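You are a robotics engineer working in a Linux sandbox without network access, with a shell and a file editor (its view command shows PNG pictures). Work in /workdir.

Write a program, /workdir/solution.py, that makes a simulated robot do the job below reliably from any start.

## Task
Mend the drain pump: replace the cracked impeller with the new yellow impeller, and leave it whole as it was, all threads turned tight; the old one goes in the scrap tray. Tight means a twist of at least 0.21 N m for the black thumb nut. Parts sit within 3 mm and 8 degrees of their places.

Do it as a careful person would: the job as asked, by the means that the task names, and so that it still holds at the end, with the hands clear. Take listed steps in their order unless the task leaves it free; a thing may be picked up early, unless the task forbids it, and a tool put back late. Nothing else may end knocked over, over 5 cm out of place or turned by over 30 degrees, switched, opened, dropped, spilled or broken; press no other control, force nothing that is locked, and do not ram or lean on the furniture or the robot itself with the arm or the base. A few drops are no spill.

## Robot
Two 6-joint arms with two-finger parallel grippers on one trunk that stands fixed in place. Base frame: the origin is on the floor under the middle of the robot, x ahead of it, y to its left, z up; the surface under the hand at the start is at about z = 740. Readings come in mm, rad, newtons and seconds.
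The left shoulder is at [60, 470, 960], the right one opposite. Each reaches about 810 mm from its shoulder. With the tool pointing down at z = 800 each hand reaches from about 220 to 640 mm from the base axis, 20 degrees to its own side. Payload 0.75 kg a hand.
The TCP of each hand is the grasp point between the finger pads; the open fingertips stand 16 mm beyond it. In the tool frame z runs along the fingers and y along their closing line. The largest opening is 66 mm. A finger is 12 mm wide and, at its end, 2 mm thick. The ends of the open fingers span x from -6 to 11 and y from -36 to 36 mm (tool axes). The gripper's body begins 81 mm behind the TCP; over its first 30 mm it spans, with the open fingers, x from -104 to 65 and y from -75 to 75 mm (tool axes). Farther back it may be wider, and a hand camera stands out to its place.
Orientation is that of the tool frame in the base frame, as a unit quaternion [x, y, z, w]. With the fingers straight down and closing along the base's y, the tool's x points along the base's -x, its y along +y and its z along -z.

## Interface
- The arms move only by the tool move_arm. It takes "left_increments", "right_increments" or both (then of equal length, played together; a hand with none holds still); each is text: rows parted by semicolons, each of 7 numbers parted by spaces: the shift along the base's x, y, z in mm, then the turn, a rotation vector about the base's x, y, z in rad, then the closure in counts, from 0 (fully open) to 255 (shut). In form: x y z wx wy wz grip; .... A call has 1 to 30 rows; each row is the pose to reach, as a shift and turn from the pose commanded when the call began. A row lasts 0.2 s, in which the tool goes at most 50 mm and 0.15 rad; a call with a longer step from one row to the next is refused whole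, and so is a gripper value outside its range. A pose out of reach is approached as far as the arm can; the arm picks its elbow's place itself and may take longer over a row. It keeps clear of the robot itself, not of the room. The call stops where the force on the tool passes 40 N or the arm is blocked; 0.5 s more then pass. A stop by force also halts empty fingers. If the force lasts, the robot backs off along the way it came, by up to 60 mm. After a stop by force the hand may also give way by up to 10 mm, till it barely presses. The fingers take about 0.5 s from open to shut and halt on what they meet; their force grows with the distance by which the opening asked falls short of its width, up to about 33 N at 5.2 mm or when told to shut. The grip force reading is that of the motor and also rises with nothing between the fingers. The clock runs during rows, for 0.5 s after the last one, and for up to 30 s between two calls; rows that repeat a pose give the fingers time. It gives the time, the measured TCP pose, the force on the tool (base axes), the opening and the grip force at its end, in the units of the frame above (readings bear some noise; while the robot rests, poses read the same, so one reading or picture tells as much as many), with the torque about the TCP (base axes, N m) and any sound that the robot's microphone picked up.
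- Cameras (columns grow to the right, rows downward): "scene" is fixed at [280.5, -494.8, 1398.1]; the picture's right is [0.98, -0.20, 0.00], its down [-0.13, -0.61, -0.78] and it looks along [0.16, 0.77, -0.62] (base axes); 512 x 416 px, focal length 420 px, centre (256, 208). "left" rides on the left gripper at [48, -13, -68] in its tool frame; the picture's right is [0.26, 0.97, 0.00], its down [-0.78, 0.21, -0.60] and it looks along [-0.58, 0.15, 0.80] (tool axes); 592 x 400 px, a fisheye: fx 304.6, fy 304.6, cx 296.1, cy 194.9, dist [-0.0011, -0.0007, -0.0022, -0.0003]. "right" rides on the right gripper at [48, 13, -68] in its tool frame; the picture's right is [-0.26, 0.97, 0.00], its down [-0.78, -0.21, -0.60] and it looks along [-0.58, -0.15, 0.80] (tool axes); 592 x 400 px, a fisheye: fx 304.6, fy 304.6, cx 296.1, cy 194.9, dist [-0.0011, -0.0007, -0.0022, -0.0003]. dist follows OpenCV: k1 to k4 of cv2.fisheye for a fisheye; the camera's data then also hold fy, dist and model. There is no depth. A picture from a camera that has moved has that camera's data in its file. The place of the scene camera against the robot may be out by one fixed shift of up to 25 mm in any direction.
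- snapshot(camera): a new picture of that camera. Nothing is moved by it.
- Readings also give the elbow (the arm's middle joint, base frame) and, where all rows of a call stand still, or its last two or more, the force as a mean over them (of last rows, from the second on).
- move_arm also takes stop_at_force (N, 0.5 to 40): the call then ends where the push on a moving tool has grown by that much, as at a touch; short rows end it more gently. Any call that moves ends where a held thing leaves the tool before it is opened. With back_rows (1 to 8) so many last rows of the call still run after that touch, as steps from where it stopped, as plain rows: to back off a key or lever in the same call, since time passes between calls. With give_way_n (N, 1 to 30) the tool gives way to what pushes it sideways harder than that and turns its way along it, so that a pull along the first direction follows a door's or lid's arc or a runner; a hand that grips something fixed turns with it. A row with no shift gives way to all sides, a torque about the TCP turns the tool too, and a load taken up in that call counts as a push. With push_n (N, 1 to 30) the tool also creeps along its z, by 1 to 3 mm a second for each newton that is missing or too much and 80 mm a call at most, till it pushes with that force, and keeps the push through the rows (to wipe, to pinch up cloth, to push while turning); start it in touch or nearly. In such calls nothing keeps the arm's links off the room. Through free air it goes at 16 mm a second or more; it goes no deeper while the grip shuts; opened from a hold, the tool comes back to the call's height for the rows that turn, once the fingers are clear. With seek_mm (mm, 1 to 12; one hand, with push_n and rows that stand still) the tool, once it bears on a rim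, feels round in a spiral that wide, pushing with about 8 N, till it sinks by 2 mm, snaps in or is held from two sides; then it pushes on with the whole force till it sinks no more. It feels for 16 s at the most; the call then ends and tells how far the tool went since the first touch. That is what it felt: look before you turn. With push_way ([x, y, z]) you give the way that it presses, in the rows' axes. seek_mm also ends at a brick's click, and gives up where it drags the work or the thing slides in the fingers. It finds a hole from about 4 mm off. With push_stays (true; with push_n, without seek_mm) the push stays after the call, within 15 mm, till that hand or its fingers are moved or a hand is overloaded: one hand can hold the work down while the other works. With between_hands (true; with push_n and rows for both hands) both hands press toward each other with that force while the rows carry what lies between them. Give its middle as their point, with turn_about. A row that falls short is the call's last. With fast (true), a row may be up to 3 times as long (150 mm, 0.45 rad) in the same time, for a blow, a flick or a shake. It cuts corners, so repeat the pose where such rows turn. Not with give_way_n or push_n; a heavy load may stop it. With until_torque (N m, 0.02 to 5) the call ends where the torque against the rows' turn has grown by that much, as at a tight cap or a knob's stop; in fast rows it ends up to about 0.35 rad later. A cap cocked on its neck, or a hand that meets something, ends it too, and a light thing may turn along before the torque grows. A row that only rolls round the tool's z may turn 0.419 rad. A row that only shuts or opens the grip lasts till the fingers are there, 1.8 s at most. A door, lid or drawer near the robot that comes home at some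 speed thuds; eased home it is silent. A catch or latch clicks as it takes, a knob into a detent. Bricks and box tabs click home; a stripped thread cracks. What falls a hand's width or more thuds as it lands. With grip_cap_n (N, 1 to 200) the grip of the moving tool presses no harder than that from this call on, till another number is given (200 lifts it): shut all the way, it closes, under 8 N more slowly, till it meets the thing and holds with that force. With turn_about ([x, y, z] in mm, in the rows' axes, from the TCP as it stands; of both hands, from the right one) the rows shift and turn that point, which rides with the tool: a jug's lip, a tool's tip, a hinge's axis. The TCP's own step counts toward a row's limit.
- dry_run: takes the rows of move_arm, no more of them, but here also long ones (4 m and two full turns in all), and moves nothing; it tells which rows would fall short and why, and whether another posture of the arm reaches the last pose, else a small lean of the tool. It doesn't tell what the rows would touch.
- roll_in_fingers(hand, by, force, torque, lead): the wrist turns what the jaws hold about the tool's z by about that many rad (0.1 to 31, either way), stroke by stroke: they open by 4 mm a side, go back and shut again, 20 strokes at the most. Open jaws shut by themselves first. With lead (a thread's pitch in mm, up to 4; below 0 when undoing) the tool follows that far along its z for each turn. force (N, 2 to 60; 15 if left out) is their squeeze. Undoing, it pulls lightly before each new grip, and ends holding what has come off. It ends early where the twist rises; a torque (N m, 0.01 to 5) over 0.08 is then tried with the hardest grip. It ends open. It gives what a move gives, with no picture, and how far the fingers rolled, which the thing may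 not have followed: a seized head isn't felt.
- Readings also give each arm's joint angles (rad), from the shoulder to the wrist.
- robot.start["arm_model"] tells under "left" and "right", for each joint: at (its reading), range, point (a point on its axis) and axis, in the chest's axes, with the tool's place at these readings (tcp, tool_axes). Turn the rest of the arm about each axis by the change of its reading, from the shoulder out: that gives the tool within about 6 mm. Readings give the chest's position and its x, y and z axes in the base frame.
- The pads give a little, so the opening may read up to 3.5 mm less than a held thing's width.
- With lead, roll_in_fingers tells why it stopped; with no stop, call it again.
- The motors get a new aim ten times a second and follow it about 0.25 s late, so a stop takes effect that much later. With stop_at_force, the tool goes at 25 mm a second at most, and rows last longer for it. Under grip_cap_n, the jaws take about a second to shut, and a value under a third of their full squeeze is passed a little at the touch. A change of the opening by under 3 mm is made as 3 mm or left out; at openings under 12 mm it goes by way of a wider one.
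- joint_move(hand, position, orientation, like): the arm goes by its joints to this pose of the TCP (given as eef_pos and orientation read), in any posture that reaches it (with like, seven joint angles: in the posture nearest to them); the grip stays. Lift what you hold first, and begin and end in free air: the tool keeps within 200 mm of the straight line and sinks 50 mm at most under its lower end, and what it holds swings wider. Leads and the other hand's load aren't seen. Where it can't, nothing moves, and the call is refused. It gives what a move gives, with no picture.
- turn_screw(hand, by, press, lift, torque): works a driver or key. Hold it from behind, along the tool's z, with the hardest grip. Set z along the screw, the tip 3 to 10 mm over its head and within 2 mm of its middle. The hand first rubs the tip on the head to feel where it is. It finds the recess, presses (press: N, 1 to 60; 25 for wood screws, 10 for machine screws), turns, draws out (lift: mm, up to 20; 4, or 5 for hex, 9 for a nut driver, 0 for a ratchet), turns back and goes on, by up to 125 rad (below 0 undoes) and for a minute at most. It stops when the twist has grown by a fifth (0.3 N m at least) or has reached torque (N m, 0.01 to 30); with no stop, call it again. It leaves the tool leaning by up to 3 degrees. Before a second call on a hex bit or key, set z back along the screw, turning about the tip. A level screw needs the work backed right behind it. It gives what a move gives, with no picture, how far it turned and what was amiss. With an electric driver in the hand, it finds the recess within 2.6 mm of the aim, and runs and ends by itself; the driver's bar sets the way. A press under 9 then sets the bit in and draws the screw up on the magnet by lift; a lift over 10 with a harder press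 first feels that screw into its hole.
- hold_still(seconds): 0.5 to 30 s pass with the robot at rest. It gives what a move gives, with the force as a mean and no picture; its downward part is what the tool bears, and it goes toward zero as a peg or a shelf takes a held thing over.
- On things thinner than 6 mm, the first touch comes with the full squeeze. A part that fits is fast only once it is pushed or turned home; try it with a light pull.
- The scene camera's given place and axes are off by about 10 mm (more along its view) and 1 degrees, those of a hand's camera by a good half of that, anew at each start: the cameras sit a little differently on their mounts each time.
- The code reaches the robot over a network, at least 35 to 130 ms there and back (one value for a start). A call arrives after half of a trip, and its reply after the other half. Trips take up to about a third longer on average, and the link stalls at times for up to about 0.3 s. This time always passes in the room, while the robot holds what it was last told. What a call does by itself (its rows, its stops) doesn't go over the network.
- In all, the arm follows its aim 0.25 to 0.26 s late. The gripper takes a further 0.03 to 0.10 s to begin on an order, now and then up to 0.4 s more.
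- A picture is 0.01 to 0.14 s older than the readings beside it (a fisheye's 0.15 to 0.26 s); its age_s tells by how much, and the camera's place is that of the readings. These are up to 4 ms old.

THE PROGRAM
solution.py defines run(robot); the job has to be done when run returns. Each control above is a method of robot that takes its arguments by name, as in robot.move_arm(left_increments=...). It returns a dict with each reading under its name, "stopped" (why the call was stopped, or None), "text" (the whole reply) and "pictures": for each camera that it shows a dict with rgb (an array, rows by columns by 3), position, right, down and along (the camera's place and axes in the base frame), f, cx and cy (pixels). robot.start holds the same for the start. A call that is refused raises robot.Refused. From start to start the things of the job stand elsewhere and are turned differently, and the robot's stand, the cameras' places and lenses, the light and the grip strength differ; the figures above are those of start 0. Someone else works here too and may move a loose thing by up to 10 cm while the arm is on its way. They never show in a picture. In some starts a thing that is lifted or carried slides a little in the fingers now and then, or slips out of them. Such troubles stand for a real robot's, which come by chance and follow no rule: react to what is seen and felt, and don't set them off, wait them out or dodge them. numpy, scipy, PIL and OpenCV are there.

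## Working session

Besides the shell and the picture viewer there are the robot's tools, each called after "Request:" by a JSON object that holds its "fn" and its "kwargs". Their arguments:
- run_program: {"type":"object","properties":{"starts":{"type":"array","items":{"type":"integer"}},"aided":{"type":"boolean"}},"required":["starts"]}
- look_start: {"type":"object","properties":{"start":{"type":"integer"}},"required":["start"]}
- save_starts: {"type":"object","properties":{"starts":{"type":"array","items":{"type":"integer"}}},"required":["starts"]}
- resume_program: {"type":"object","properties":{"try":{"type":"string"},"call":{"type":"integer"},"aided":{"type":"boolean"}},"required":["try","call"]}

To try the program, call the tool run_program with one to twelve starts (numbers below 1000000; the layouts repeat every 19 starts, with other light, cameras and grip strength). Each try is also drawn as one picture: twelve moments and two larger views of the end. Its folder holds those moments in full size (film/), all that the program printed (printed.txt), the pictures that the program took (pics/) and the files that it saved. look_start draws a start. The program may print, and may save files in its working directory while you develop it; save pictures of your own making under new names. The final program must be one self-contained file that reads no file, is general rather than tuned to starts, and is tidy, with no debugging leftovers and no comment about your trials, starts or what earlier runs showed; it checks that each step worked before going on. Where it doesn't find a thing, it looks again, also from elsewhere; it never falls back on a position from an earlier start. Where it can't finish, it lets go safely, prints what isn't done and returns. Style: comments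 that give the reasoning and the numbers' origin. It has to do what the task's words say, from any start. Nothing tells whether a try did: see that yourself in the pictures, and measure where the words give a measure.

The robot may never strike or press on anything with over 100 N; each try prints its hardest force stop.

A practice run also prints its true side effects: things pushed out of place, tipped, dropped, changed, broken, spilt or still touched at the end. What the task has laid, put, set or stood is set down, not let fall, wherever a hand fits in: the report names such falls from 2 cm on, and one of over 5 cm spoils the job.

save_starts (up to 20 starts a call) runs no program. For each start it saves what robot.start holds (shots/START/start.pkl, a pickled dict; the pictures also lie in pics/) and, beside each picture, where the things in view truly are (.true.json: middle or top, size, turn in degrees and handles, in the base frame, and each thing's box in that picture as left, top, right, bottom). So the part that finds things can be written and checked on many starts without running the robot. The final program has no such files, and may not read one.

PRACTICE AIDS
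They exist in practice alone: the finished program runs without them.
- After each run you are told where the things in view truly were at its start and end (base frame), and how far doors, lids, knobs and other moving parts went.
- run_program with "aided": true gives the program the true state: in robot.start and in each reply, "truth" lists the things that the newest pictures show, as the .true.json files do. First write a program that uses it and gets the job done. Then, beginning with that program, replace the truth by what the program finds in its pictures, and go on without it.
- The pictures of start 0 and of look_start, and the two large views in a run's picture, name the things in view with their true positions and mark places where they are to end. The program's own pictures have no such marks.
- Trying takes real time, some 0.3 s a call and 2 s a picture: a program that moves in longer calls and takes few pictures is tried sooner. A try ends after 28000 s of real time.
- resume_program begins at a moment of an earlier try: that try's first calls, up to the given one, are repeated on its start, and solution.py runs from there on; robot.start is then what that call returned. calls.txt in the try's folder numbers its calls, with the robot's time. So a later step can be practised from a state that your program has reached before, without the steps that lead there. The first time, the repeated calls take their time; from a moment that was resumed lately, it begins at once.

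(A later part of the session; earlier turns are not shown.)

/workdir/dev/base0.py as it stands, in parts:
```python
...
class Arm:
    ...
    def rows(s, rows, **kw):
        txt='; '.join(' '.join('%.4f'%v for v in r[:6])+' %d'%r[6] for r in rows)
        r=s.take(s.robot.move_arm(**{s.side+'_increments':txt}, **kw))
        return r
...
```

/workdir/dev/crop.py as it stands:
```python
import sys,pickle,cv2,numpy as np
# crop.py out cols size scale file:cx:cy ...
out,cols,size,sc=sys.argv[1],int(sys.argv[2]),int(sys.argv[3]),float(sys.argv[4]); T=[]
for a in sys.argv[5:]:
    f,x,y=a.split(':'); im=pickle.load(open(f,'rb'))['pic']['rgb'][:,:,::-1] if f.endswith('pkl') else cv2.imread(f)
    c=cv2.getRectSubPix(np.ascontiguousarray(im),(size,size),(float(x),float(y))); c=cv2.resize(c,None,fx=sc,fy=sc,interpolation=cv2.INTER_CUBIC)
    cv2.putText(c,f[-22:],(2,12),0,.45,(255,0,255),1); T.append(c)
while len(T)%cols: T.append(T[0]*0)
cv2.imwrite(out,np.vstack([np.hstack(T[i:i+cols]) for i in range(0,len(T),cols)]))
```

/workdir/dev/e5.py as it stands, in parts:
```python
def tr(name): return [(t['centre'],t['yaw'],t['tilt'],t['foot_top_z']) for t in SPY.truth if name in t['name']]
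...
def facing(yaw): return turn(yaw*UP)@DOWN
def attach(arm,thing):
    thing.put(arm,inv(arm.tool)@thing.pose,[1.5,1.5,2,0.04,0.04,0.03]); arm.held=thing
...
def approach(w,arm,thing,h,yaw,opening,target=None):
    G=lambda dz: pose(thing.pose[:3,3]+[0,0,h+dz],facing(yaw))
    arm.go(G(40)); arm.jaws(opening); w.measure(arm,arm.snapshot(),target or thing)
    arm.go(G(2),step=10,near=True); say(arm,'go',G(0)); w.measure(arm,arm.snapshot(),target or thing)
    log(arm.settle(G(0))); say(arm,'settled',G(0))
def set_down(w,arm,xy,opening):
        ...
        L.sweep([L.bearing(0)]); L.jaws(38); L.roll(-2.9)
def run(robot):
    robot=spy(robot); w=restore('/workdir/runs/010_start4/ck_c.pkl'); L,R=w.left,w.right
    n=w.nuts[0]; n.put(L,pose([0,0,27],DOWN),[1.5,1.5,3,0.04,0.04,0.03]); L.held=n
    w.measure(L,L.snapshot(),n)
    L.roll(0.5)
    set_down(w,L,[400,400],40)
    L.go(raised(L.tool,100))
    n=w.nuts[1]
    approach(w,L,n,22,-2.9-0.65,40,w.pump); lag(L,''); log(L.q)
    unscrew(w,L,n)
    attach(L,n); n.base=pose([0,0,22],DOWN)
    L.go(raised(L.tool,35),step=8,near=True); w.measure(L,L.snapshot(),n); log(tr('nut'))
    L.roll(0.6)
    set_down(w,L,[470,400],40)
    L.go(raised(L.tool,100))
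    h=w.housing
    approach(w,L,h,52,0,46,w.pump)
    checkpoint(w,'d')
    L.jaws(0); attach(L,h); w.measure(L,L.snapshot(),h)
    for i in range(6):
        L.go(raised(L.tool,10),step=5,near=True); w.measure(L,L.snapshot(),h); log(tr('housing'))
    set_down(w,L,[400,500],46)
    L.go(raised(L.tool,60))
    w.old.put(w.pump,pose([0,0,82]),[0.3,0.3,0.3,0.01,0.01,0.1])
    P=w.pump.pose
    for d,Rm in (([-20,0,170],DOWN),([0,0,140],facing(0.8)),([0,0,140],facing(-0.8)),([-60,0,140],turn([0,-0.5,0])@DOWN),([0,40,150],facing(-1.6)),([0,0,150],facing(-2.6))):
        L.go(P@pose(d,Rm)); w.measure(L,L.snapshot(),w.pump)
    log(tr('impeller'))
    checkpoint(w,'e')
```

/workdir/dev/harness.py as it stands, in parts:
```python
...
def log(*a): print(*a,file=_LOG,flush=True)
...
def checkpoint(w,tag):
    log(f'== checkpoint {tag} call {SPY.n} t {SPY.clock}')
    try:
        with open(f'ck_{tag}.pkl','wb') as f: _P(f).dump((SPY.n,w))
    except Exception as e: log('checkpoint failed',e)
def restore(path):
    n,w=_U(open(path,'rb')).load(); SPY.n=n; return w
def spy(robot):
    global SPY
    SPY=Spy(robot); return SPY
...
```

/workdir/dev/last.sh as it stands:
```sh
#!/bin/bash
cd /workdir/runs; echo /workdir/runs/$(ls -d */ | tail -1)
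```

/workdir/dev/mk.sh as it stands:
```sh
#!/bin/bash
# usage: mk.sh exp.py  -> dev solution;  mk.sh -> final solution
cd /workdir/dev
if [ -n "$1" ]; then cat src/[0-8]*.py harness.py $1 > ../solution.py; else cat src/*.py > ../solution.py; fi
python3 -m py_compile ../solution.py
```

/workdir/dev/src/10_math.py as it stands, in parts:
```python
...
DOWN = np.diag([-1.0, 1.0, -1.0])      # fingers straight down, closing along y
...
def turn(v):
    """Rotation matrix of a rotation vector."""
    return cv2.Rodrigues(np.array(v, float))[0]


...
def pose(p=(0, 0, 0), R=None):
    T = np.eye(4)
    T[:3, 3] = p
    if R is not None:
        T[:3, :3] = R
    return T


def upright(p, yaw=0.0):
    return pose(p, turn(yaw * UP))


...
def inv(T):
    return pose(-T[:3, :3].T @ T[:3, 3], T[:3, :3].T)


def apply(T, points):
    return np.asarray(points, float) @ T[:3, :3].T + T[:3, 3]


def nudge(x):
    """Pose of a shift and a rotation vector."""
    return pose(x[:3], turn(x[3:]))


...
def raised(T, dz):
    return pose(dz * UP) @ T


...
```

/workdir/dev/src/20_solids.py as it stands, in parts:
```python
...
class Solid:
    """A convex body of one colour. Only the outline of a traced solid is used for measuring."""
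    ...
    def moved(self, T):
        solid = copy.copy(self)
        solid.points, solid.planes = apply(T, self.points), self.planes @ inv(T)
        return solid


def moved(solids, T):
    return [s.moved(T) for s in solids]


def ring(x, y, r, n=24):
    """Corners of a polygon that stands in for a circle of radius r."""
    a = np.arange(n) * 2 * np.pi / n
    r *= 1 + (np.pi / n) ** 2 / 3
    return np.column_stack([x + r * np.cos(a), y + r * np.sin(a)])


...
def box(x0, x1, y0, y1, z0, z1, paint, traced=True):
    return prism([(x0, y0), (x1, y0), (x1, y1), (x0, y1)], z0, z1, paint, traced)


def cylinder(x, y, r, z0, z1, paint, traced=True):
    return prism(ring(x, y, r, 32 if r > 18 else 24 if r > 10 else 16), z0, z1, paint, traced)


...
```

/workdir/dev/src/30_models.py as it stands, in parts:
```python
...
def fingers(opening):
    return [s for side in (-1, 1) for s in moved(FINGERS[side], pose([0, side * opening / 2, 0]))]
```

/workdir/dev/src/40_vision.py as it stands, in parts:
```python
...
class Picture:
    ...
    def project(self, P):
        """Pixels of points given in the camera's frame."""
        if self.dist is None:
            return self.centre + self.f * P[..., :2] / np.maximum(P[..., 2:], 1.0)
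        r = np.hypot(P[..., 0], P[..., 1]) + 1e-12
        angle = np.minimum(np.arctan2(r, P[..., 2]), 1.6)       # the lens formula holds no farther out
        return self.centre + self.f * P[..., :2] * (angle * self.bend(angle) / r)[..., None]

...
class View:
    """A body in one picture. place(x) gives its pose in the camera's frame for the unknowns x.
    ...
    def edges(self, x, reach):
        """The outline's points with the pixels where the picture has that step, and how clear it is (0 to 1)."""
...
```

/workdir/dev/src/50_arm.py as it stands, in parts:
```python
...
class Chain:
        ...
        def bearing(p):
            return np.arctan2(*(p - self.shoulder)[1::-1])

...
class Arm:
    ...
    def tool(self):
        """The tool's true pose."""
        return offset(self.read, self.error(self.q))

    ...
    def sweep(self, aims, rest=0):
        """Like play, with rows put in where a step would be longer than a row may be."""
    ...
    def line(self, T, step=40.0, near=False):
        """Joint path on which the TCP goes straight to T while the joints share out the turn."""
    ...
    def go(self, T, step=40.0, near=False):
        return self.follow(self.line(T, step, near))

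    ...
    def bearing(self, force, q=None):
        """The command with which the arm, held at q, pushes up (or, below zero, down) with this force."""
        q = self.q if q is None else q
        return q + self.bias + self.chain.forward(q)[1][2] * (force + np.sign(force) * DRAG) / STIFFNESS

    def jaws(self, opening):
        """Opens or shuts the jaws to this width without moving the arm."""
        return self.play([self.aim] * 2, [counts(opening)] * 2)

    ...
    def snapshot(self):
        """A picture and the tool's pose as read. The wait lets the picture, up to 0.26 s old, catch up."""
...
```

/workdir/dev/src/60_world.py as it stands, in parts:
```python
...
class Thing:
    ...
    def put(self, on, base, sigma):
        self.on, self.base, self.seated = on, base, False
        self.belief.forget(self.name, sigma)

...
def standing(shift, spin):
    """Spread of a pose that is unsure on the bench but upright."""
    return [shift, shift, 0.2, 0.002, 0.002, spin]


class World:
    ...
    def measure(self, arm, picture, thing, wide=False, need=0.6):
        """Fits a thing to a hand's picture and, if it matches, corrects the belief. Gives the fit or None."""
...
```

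View /tmp/m.png

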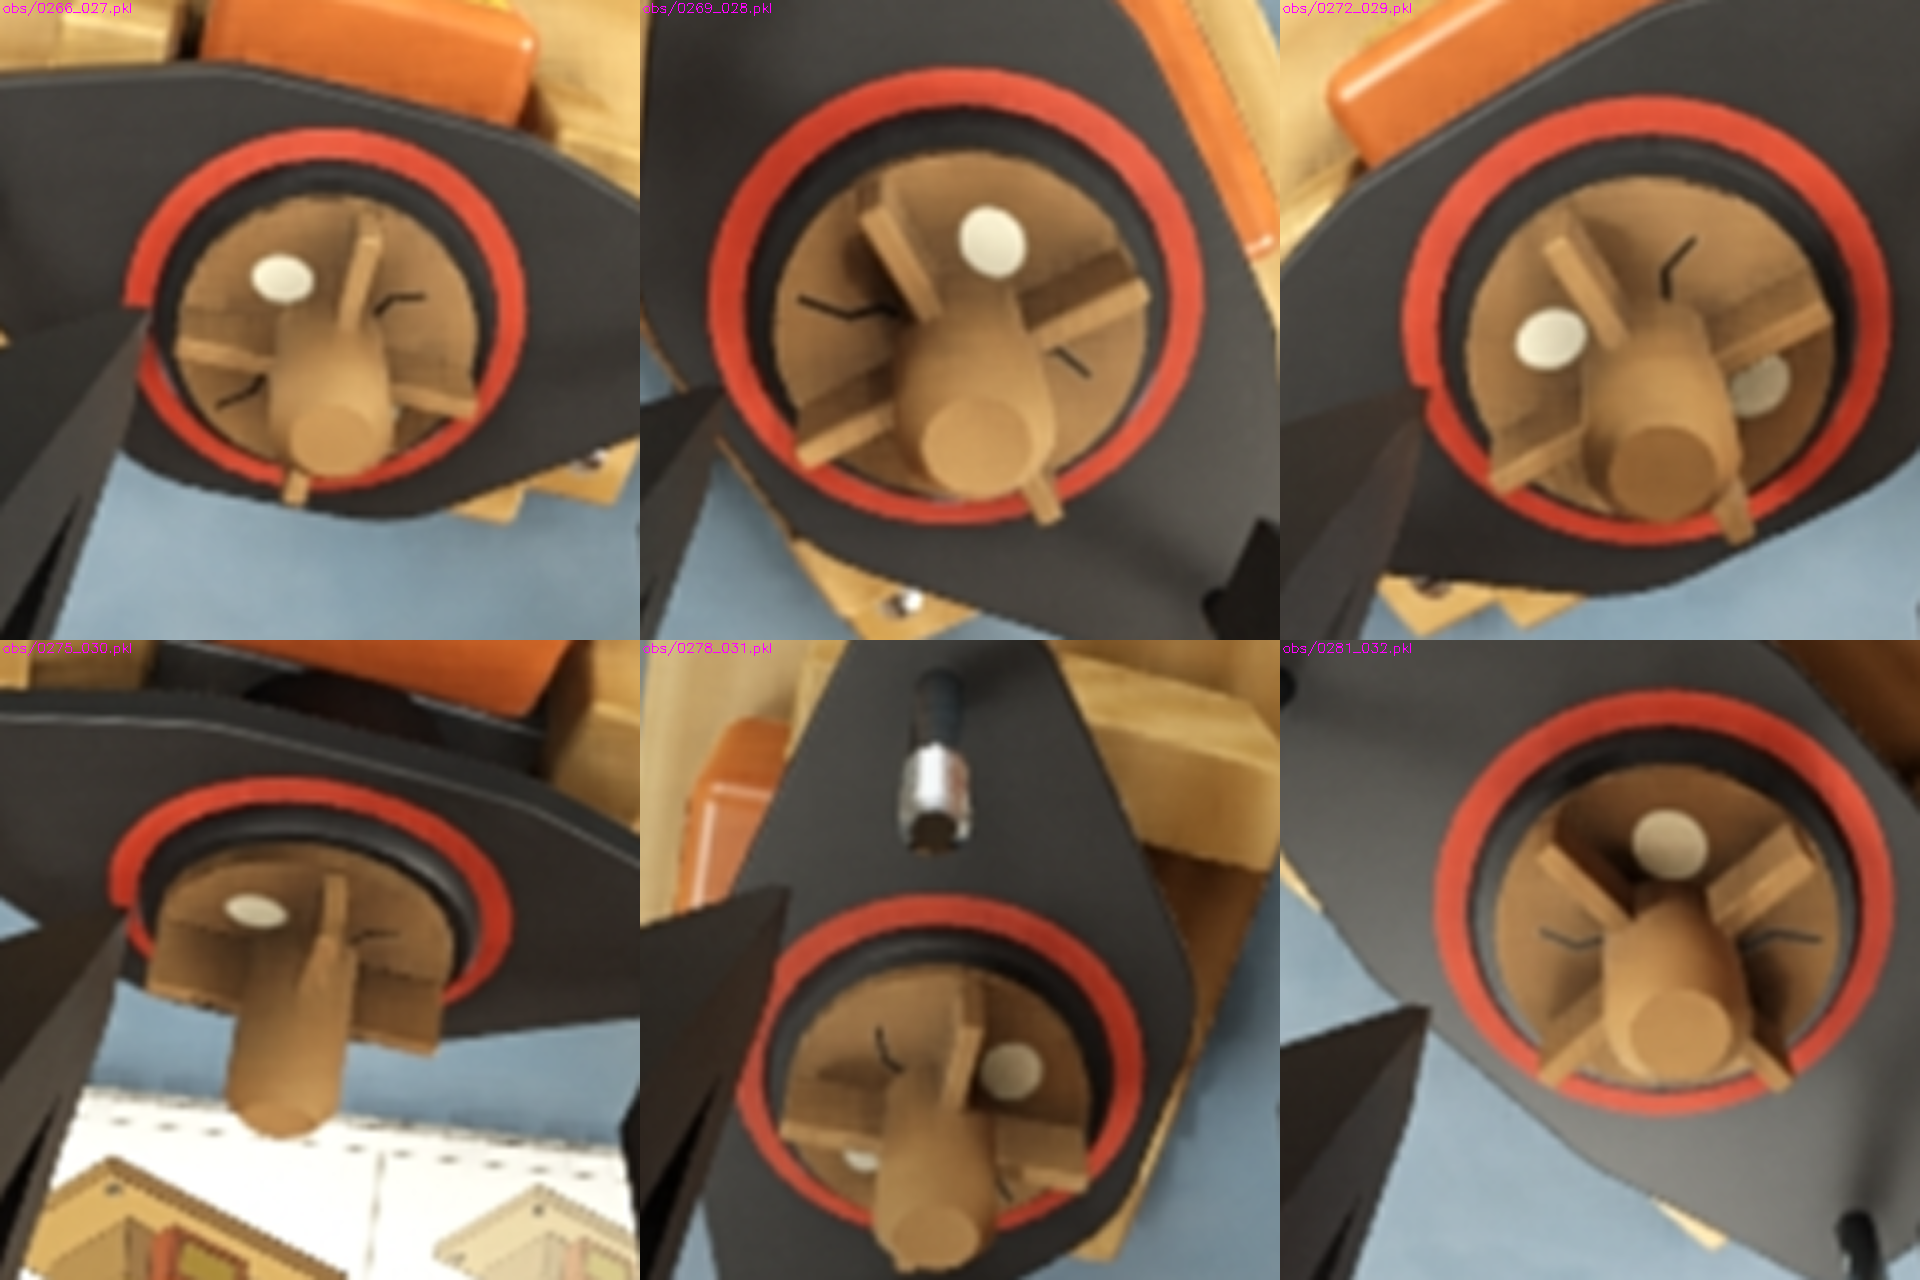

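```bash
cd /workdir/dev; python3 - <<'E'
s=open('e5.py').read()
open('lib1.py','w').write(s[:s.index('def run(')])
E
cat lib1.py > e6.py; cat >> e6.py <<'E'
def run(robot):
    robot=spy(robot); w=restore('/workdir/runs/011_start4/ck_e.pkl'); L,R=w.left,w.right
    o=w.old
    approach(w,L,o,36,0,30,w.pump)
    checkpoint(w,'f')
    L.jaws(0); attach(L,o); L.snapshot(); z=L.tool[2,3]; q=L.q
    for f in (2,4,6,8,10,13,16,20,24):
        L.sweep([L.bearing(f,q)],rest=1); log('pull',f,L.tool[2,3]-z,tr('cracked'))
        if L.tool[2,3]-z>6: break
    L.go(pose(w.pump.pose[:3,3]+[0,0,150],DOWN),step=8,near=True); L.snapshot(); log(tr('cracked'))
    set_down(w,L,[400,310],30)
    L.go(raised(L.tool,100))
    P=w.pump.pose
    for d,Rm in (([0,0,125],DOWN),([0,0,115],facing(0.8)),([0,0,115],facing(-0.8)),([-50,0,125],turn([0,-0.5,0])@DOWN),([0,0,115],facing(-2.4)),([0,0,115],facing(-3.14))):
        L.go(P@pose(d,Rm)); w.measure(L,L.snapshot(),w.pump)
    L.go(raised(L.tool,60))
    n=w.new; n.put(None,upright([367,51,740],np.radians(63)),standing(4,0.1)); L.jaws(60)
    for d,Rm in (([0,0,90],DOWN),([0,0,55],DOWN),([0,0,55],facing(0.8)),([0,0,55],facing(-0.8)),([-30,0,55],turn([0,-0.5,0])@DOWN),([0,0,55],facing(-2.4))):
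        L.go(pose(n.pose[:3,3]+d,Rm)); w.measure(L,L.snapshot(),n,True,0.2)
    checkpoint(w,'g')
E
./mk.sh e6.py
```

```text
(no output)
```

Request:
{"fn": "resume_program", "kwargs": {"try": "011_start4", "call": 281, "aided": true}}

```text
start 4: the program ran to its end; ended at 447 s after 77 calls; force stops 0; side effects: none; picture: runs/012_start4/film.png
truly, at the start (base frame, mm): yellow impeller middle [367.0, 51.0, 754.0], turned 63.0 degrees; pump housing middle [506.0, 200.0, 846.0], turned -90.0 degrees; black thumb nut middle [478.0, 254.0, 856.0], turned -90.0 degrees; black thumb nut middle [478.0, 146.0, 856.0], turned -90.0 degrees; drain scrap top [428.0, -159.0, 744.0], turned -90.0 degrees; scrap tray middle [428.0, -159.0, 755.0], turned -90.0 degrees
truly, at the end (base frame, mm): yellow impeller middle [367.0, 51.0, 754.0], turned 63.0 degrees; pump housing middle [418.0, 502.0, 768.0], turned -89.0 degrees; black thumb nut middle [401.0, 403.0, 748.0], turned -77.0 degrees; black thumb nut middle [474.0, 402.0, 748.0], turned -76.0 degrees; cracked impeller middle [403.0, 312.0, 754.0], turned -93.0 degrees; drain scrap top [428.0, -159.0, 744.0], turned -90.0 degrees; scrap tray middle [428.0, -159.0, 755.0], turned -90.0 degrees
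```

```bash
cd /workdir; d=$(dev/last.sh); echo $d; cat $d/log.txt | cut -c1-200 | sed 's/move_arm l  //'; ls $d/obs
```

```text
/workdir/runs/012_start4/
  #282 355.2 p[491.0, 199.1, 898.5] w45.8 g0.1 F[-1.6, 1.0, -3.0] T[-0.06, -0.02, -0.05]  
  #283 356.4 p[491.1, 199.1, 898.6] w29.9 g0.0 F[1.6, -1.0, -2.4] T[0.09, 0.07, -0.07]  
    fit/0285_001 share 0.97 n 224 surprise 0.8
    meas pump change [0.25 0.38 0.04] [-0.04  0.06 -0.02] at [487.52 197.05 739.89] [ 0.01 -0.08 -0.33]
  #286 358.9 p[489.8, 199.0, 860.1] w29.9 g0.0 F[0.7, -0.4, 1.9] T[0.02, 0.08, -0.08]  
go miss [-0.49 -0.29  2.2 ] [-0.27 -0.19 -0.28] bias [  0.14 -19.68 -11.65   1.55   3.53  -0.31]
    fit/0288_002 share 0.97 n 224 surprise 0.8
    meas pump change [ 0.1  -0.17 -0.1 ] [ 0.01  0.02 -0.07] at [487.51 197.02 739.89] [ 0.01 -0.08 -0.33]
  #289 361.1 p[489.1, 199.1, 856.7] w29.9 g0.0 F[-8.1, 5.9, 0.7] T[0.02, -0.06, -0.05]  
  #290 362.1 p[489.7, 199.8, 856.3] w29.9 g0.1 F[-8.3, 5.8, 0.4] T[-0.03, 0.01, -0.07]  
  #291 363.1 p[490.7, 198.5, 856.9] w29.9 g0.1 F[1.0, -0.8, -2.1] T[-0.01, 0.1, 0.08]  
True
settled miss [ 0.42 -0.53 -1.12] [-0.01  0.06  0.35] bias [  0.14 -19.68 -11.65   1.55   3.53  -0.31]
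== checkpoint f call 291 t 363.1
  #292 364.5 p[490.2, 198.8, 857.3] w13.6 g33.0 F[-1.5, 1.5, 0.3] T[-0.1, 0.01, 0.08]  
  #295 366.6 p[490.1, 199.0, 857.2] w13.6 g33.4 F[-6.9, 4.2, -12.8] T[-0.14, -0.13, -0.06]  
pull 2 -0.09376853356116044 [([490.0, 200.0, 837.0], -90.0, 0, [822.0, 851.0])]
  #296 367.6 p[490.2, 199.0, 857.2] w13.6 g33.0 F[0.8, -1.2, -14.4] T[-0.04, 0.04, -0.06]  
pull 4 -0.0938278707714062 [([490.0, 200.0, 837.0], -90.0, 0, [822.0, 851.0])]
  #297 368.6 p[490.2, 199.0, 857.2] w13.6 g32.7 F[-0.5, 0.6, -13.8] T[-0.01, -0.04, 0.04]  
pull 6 -0.10032768707048945 [([490.0, 200.0, 837.0], -90.0, 0, [822.0, 851.0])]
  #298 369.6 p[490.2, 198.8, 858.7] w13.6 g32.3 F[3.1, -2.5, -16.5] T[0.13, 0.13, 0.01]  
pull 8 1.3993477701725396 [([490.0, 200.0, 838.0], -90.0, 0, [823.0, 852.0])]
  #299 370.6 p[490.2, 198.8, 858.8] w13.6 g32.9 F[-3.5, 1.8, -18.2] T[-0.05, -0.01, -0.02]  
pull 10 1.4867371189678806 [([490.0, 200.0, 838.0], -90.0, 0, [823.0, 852.0])]
  #300 371.5 p[490.2, 198.8, 859.0] w13.6 g32.7 F[1.0, -1.4, -20.1] T[0.11, 0.12, 0.0]  
pull 13 1.6869685062756616 [([490.0, 200.0, 838.0], -90.0, 0, [823.0, 853.0])]
  #301 372.5 p[490.5, 198.4, 860.9] w13.6 g32.6 F[6.2, -5.2, -25.0] T[0.23, 0.23, -0.03]  
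pull 16 3.589526697253291 [([491.0, 200.0, 840.0], -90.0, 0, [825.0, 855.0])]
  #302 373.5 p[491.9, 198.1, 863.4] w13.6 g32.9 F[4.3, -2.8, -26.0] T[0.07, 0.06, 0.03]  
pull 20 6.091784264762282 [([491.0, 199.0, 843.0], -91.0, 3, [827.0, 859.0])]
  #303 375.1 p[490.6, 198.9, 889.6] w13.6 g33.2 F[-1.6, 0.7, -4.5] T[-0.08, -0.01, 0.09]  
[([491.0, 200.0, 869.0], -92.0, 4, [853.0, 885.0])]
  #306 378.0 p[403.5, 311.3, 894.7] w13.6 g33.6 F[5.8, -4.8, -1.0] T[-0.03, 0.08, 0.12]  
  #307 379.2 p[400.2, 312.1, 790.9] w13.6 g32.4 F[1.0, -0.5, 2.7] T[-0.05, 0.08, -0.06]  
    fit/0309_003 share 0.70 n 48 surprise 1.6
    meas cracked impeller change [-0.54 -0.43  0.1 ] [-2.96  0.43  1.27] at [399.51 310.61 753.99] [ 3.2   0.5  -2.43] in hand [-0.75 -0.32 35.37] [-2.76  0.19  1.95]
  #310 381.9 p[401.5, 312.4, 776.7] w13.6 g32.6 F[0.3, -0.5, 7.1] T[0.1, 0.1, 0.08]  
z 741.2395903448623
  #311 382.9 p[402.0, 312.2, 776.2] w13.6 g32.9 F[1.7, -1.1, 9.5] T[0.14, 0.16, 0.09]  
z 740.7722149464494
  #312 383.9 p[402.1, 311.8, 775.9] w13.6 g33.8 F[0.8, -1.3, 11.9] T[0.1, -0.01, 0.02]  
z 740.4798039318995
  #313 384.7 p[402.1, 311.8, 775.9] w13.6 g33.0 F[-0.9, -0.6, 3.4] T[0.14, 0.14, 0.03]  
  #314 385.9 p[402.9, 311.7, 776.0] w30.4 g0.1 F[-0.5, -0.4, -0.6] T[0.02, 0.07, 0.06]  
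    fit/0316_004 share 0.61 n 46 surprise 1.3
    meas cracked impeller change [ 2.43  1.48 -0.45] [-0.01 -0.   -0.19] at [401.61 309.31 740.04] [-0.  -0.  -2.2]
  #317 388.6 p[403.9, 312.0, 825.7] w30.4 g0.0 F[-0.7, 0.3, -4.4] T[-0.05, -0.03, -0.04]  
    fit/0319_005 share 0.64 n 44 surprise 1.1
    meas cracked impeller change [-0.02 -0.26 -0.54] [ 0.02 -0.02  0.06] at [401.59 309.26 740.09] [-0.   -0.01 -2.26]
[([367.0, 51.0, 754.0], 63.0, 0, [740.0, 769.0]), ([403.0, 312.0, 754.0], -93.0, 0, [740.0, 769.0])]
  #320 391.0 p[405.2, 312.3, 924.9] w30.4 g0.2 F[-0.2, 0.9, -4.4] T[-0.06, -0.02, -0.02]  
  #321 392.6 p[487.9, 200.8, 860.7] w30.4 g0.0 F[-7.1, 5.7, 0.2] T[-0.04, -0.05, -0.09]  
    fit/0323_006 share 0.97 n 225 surprise 0.7
    meas pump change [ 0.19  0.23 -0.04] [-0.02  0.04 -0.04] at [488.64 197.03 739.86] [ 0.01 -0.09 -0.17]
  #324 395.8 p[492.6, 198.3, 854.7] w30.4 g0.1 F[-2.3, 1.5, 0.5] T[0.02, 0.07, -0.08]  
    fit/0326_007 share 0.97 n 215 surprise 1.5
    meas pump change [ 0.5  -0.15 -0.13] [-0.09 -0.03  0.01] at [488.62 196.94 739.86] [ 0.01 -0.08 -0.19]
  #327 400.2 p[491.0, 198.9, 856.5] w30.4 g0.0 F[2.4, -0.6, -2.2] T[-0.06, -0.05, 0.1]  
    fit/0329_008 share 0.97 n 228 surprise 0.7
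    meas pump change [ 0.26 -0.01  0.22] [0.01 0.02 0.04] at [488.61 196.97 739.86] [ 0.01 -0.08 -0.19]
  #330 404.4 p[442.2, 194.7, 870.7] w30.4 g0.1 F[5.2, -4.1, -1.4] T[0.06, 0.03, 0.01]  
    fit/0332_009 share 0.95 n 157 surprise 1.1
    meas pump change [-0.19  0.27  0.5 ] [-0.01 -0.08 -0.  ] at [488.67 196.93 739.83] [ 0.01 -0.1  -0.21]
  #333 411.3 p[490.9, 199.7, 853.4] w30.4 g0.0 F[-8.1, 5.0, 0.0] T[0.0, -0.06, 0.06]  
    fit/0335_010 share 0.84 n 186 surprise 0.7
    meas pump change [ 0.17  0.26 -0.1 ] [-0.03 -0.03  0.03] at [488.68 196.92 739.83] [ 0.01 -0.1  -0.21]
  #336 414.4 p[490.8, 198.7, 853.9] w30.4 g0.0 F[-7.5, 3.1, -0.6] T[0.01, -0.06, 0.06]  
    fit/0338_011 share 0.96 n 186 surprise 1.3
    meas pump change [ 0.17  0.34 -0.18] [ 0.01 -0.09 -0.  ] at [488.68 196.87 739.83] [ 0.01 -0.1  -0.21]
  #339 416.6 p[491.9, 198.5, 911.8] w30.4 g0.1 F[0.0, -0.7, -3.2] T[0.01, -0.04, 0.02]  
  #340 417.8 p[491.8, 198.5, 912.8] w60.6 g0.0 F[-0.8, -0.6, -3.5] T[-0.03, -0.06, -0.04]  
  #341 424.2 p[370.5, 53.3, 831.0] w60.6 g0.0 F[-5.4, 8.8, 0.8] T[0.04, -0.05, -0.12]  
    fit/0343_012 share 0.79 n 53 surprise 1.7
    meas yellow impeller change [ 2.41 -2.88 -0.81] [ 0.01 -0.03 -1.79] at [365.28  48.3  740.09] [-0.   -0.01 64.89]
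  #344 426.5 p[367.2, 49.8, 797.8] w60.6 g0.1 F[1.4, -0.6, 2.7] T[0.1, -0.07, -0.13]  
    fit/0346_013 share 0.64 n 55 surprise 1.5
    meas yellow impeller change [ 0.33 -0.21 -0.73] [-0.01 -0.01 -0.29] at [365.07  48.12 740.17] [-0.   -0.01 65.19]
  #347 429.9 p[366.4, 48.9, 795.1] w60.6 g0.1 F[-5.1, 8.3, 0.9] T[-0.05, 0.01, -0.08]  
    fit/0349_014 share 0.57 n 47 surprise 1.2
    meas yellow impeller change [ 0.17 -0.25 -0.6 ] [ 0.01 -0.02 -0.04] at [365.04  47.95 740.23] [ 0.   -0.02 65.24]
  #350 434.6 p[367.2, 48.1, 795.4] w60.6 g0.0 F[-0.5, 1.4, -0.6] T[0.03, 0.05, 0.08]  
    fit/0352_015 share 0.60 n 51 surprise 1.6
    meas yellow impeller change [ 0.4   0.33 -0.77] [-0.02 -0.02  0.12] at [365.    48.09 740.3 ] [-0.01 -0.03 65.13]
  #353 439.1 p[335.6, 45.6, 798.9] w60.6 g0.1 F[4.5, -7.3, -3.7] T[0.0, 0.08, -0.02]  
    fit/0355_016 share 0.58 n 44 surprise 1.9
    meas yellow impeller change [ 1.19  0.   -0.2 ] [0.09 0.06 0.11] at [364.84  48.09 740.28] [-0.01 -0.04 65.05]
  #356 446.2 p[365.3, 50.0, 794.7] w60.6 g0.0 F[-6.1, 7.4, 1.4] T[-0.03, -0.1, 0.01]  
    fit/0358_017 share 0.48 n 39 surprise 1.8
    meas yellow impeller change [ 0.99 -0.13  0.11] [-0.03  0.03  0.21] at [364.97  48.3  740.26] [-0.03 -0.04 64.84]
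== checkpoint g call 358 t 447.2
0285_001.pkl
0288_002.pkl
0309_003.pkl
0316_004.pkl
0319_005.pkl
0323_006.pkl
0326_007.pkl
0329_008.pkl
0332_009.pkl
0335_010.pkl
0338_011.pkl
0343_012.pkl
0346_013.pkl
0349_014.pkl
0352_015.pkl
0355_016.pkl
0358_017.pkl
```

```bash
cd /workdir/runs/012_start4; python3 /workdir/dev/crop.py /tmp/m.png 4 160 3 obs/0323_006.pkl:305:150 obs/0326_007.pkl:320:140 obs/0329_008.pkl:305:140 obs/0332_009.pkl:305:170 obs/0335_010.pkl:305:140 obs/0338_011.pkl:305:140 obs/0309_003.pkl:320:170 obs/0343_012.pkl:300:120 obs/0346_013.pkl:300:150 obs/0349_014.pkl:310:150 obs/0355_016.pkl:305:170 obs/0358_017.pkl:305:150
```

```text
(no output)
```

View /tmp/m.png

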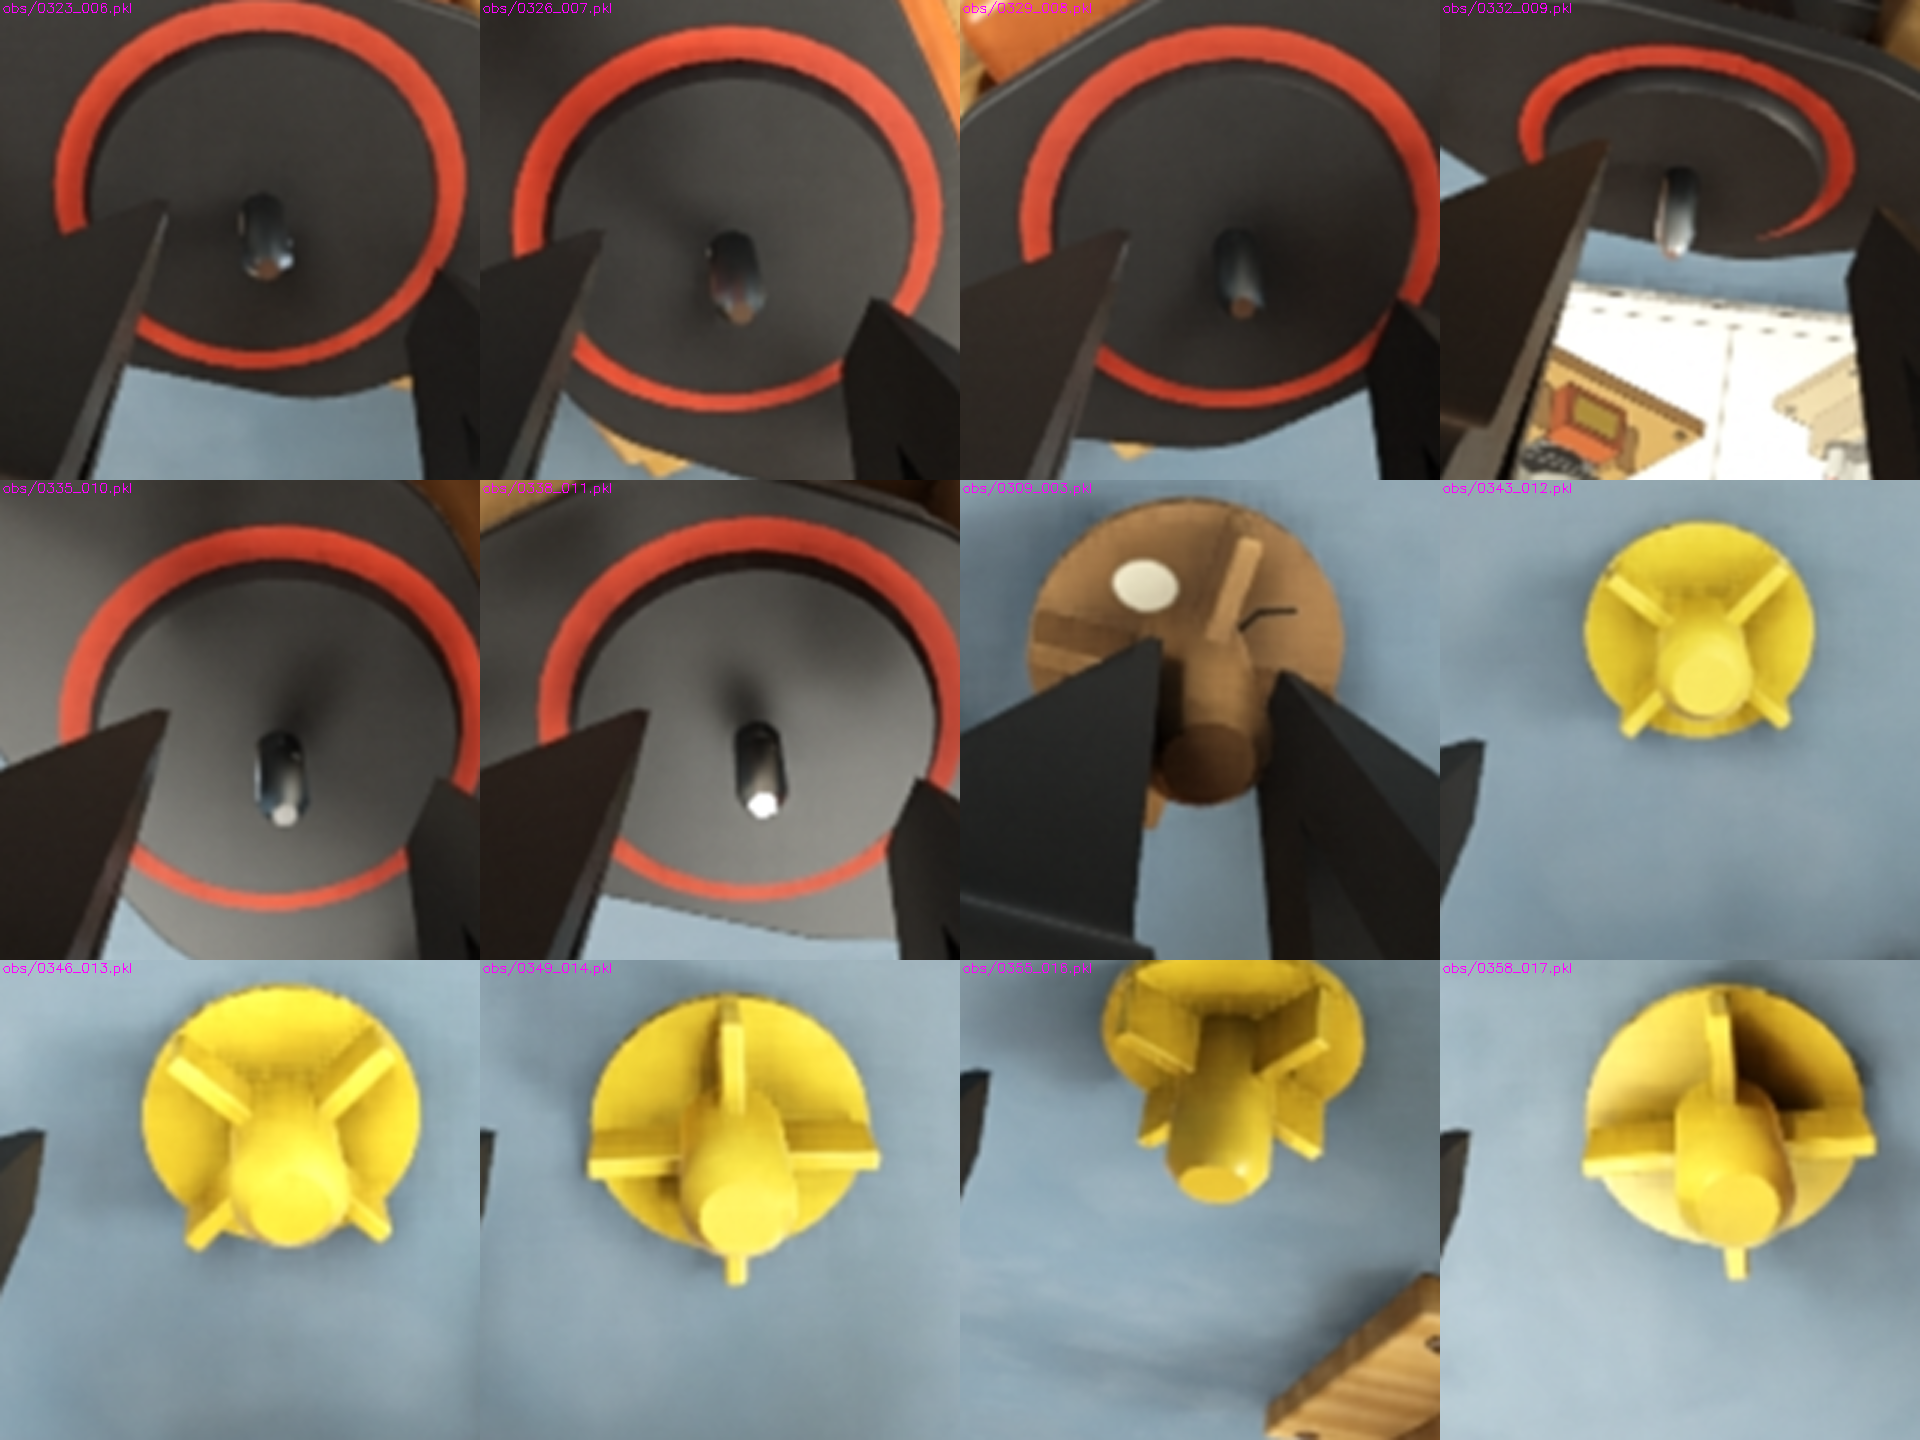

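```bash
cd /workdir/dev; cat > ba2.py <<'E'
import pickle,glob,sys
exec(''.join(open(f).read() for f in sorted(glob.glob('/workdir/dev/src/[0-6]*.py'))))
np.set_printoptions(precision=2,suppress=True,linewidth=200)
def load(f): 
    o=pickle.load(open(f,'rb')); o['P']=Picture(o['pic']); o['f']=f; return o
def bary(solids,P):
    A=[];B=[];K=[]
    for k,s in enumerate(solids):
        if s.traced:
            for e in s.edges: K.append((k,e[0],e[1])); A.append(s.points[e[0]]); B.append(s.points[e[1]])
    A,B=np.array(A),np.array(B); d=B-A
    t=(((P[:,None]-A)*d).sum(-1)/(d*d).sum(-1)).clip(0,1); dist=np.linalg.norm(A+t[...,None]*d-P[:,None],axis=-1); i=dist.argmin(1)
    return [K[j] for j in i],t[np.arange(len(i)),i]
def bundle(items,G,body,keys,sig=(0.5,0.005),reaches=(4,3,2,2,2),gs=1.5):
    # items: (obs,T,others)
    G=dict(G); G0=dict(G); X=[np.zeros(6) for _ in items]; S=np.repeat(sig,3)
    for reach in reaches:
        b=body(G); bs=[body({**G,k:G[k]+0.01}) for k in keys]; rows=[];rs=[];ws=[]
        for m,(o,T,oth) in enumerate(items):
            v=View(o['P'],b,lambda x:T@nudge(x),oth,moved(fingers(o['width']),inv(o['eye'])))
            P,uv,n,w=v.edges(X[m],reach); K,t=bary(b,P)
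            def res(b,x):
                Q=np.array([b[k].points[i]*(1-u)+b[k].points[j]*u for (k,i,j),u in zip(K,t)])
                return ((o['P'].project(apply(T@nudge(x),Q))-uv)*n).sum(1)
            r=res(b,X[m]); J=np.zeros((len(r),len(keys)+6*len(items)))
            for i,bb in enumerate(bs): J[:,i]=(res(bb,X[m])-r)/0.01
            for i in range(6): J[:,len(keys)+6*m+i]=(res(b,X[m]+np.eye(6)[i]*1e-4)-r)/1e-4
            rows.append(J); rs.append(r); ws.append(w)
        J,r,w=np.vstack(rows),np.concatenate(rs),np.concatenate(ws)
        pr=np.r_[[1/gs**2]*len(keys),np.tile(1/S**2,len(items))]*0.25; cur=np.r_[[G[k]-G0[k] for k in keys],np.concatenate(X)]; st=0*cur
        for _ in range(5):
            ww=w/(1+((r+J@st)/max(0.5,reach/4))**2); H=J.T@(J*ww[:,None])+np.diag(pr); st=-np.linalg.solve(H,J.T@(ww*r)+pr*cur)
        for i,k in enumerate(keys): G[k]+=st[i]
        X=[x+st[len(keys)+6*m:][:6] for m,x in enumerate(X)]
        e=r+J@st; print('n',len(r),'share',np.mean((abs(e)<1)&(w>0)).round(2),'med',np.median(abs(e[w>0])).round(2))
    sd=np.sqrt(np.diag(np.linalg.inv(H)))*0.5
    print({k:'%.2f+-%.2f'%(G[k],s) for k,s in zip(keys,sd)})
    return G,X
def draw(o,T,b,oth=(),size=160,sc=4,at=(0,0,10),extra=()):
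    v=View(o['P'],b,lambda x:T,oth,moved(fingers(o['width']),inv(o['eye']))); P,uv,n,w=v.edges(0,2); q=o['P'].project(apply(T,P)); r=((q-uv)*n).sum(1)
    c=np.round(o['P'].project(apply(T,np.array(at,float))))+0.5*(size%2==0)
    im=cv2.resize(cv2.getRectSubPix(np.ascontiguousarray(o['pic']['rgb'][:,:,::-1]),(size,size),tuple(c)),None,fx=sc,fy=sc,interpolation=cv2.INTER_CUBIC)
    f=lambda a: tuple(np.round(((a-c+size/2)*sc-.5)*8).astype(int))
    for a,bb,cc in zip(q,w,r): cv2.circle(im,f(a),12,(0,0,255) if bb==0 else (0,255,0) if abs(cc)<1 else (255,0,255),-1,cv2.LINE_AA,3)
    for s in extra:
        for e in s.edges: cv2.line(im,*[f(a) for a in o['P'].project(apply(T,s.points[e[:2]]))],(255,255,0),1,cv2.LINE_AA,3)
    return im
def mont(T,cols,out='/tmp/m.png'):
    while len(T)%cols: T.append(T[0]*0)
    cv2.imwrite(out,np.vstack([np.hstack(T[i:i+cols]) for i in range(0,len(T),cols)]))
E
cat > imp1.py <<'E'
from ba2 import *
def body(G,p='yellow'):
    hub=Solid([(x,y,z) for r,z in ((G['hr'],1),(G['hr'],G['cz']),(G['tr'],G['h'])) for x,y in ring(0,0,r,16)],p)
    return [cylinder(0,0,G['r'],0,G['t'],p),hub,box(-G['vl'],G['vl'],-G['vt'],G['vt'],1,G['vh'],p),box(-G['vt'],G['vt'],-G['vl'],G['vl'],1,G['vh'],p)]
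G=dict(r=20,t=2,hr=7,cz=25,tr=5,h=29,vl=20,vt=1.2,vh=15)
O=[load(f) for f in sorted(glob.glob('../runs/012_start4/obs/03[45]*.pkl'))]
items=[(o,o['poses']['yellow impeller'],[]) for o in O]
G,X=bundle(items,G,body,['r','t','hr','cz','tr','vl','vt','vh','h'],sig=(0.7,0.01),reaches=(6,4,3,2,2,2))
print(np.array(X)*[1,1,1,57,57,57])
mont([draw(o,T@nudge(x),body(G),size=130,sc=5,extra=body(G)[2:]) for (o,T,_),x in zip(items,X)],3)
E
python3 imp1.py
```

```text
n 463 share 0.94 med 0.16
n 448 share 1.0 med 0.14
n 452 share 1.0 med 0.13
n 449 share 0.99 med 0.13
n 446 share 0.99 med 0.13
n 450 share 1.0 med 0.13
{'r': '20.36+-0.06', 't': '2.60+-0.22', 'hr': '7.37+-0.11', 'cz': '24.94+-0.27', 'tr': '5.33+-0.21', 'vl': '19.92+-0.06', 'vt': '1.37+-0.05', 'vh': '13.36+-0.17', 'h': '28.36+-0.26'}
[[-0.31 -0.04  0.31  0.36 -0.23 -0.9 ]
 [-0.11 -0.27 -0.09  0.17 -0.31 -1.38]
 [ 0.06 -0.62 -0.13  0.23  0.59 -1.51]
 [ 0.33 -0.4  -0.31 -0.17 -0.23 -1.48]
 [-0.11 -0.41  0.16 -0.21 -0.25 -1.41]
 [-0.18 -0.56  0.44 -0.39 -0.09 -1.01]]
```

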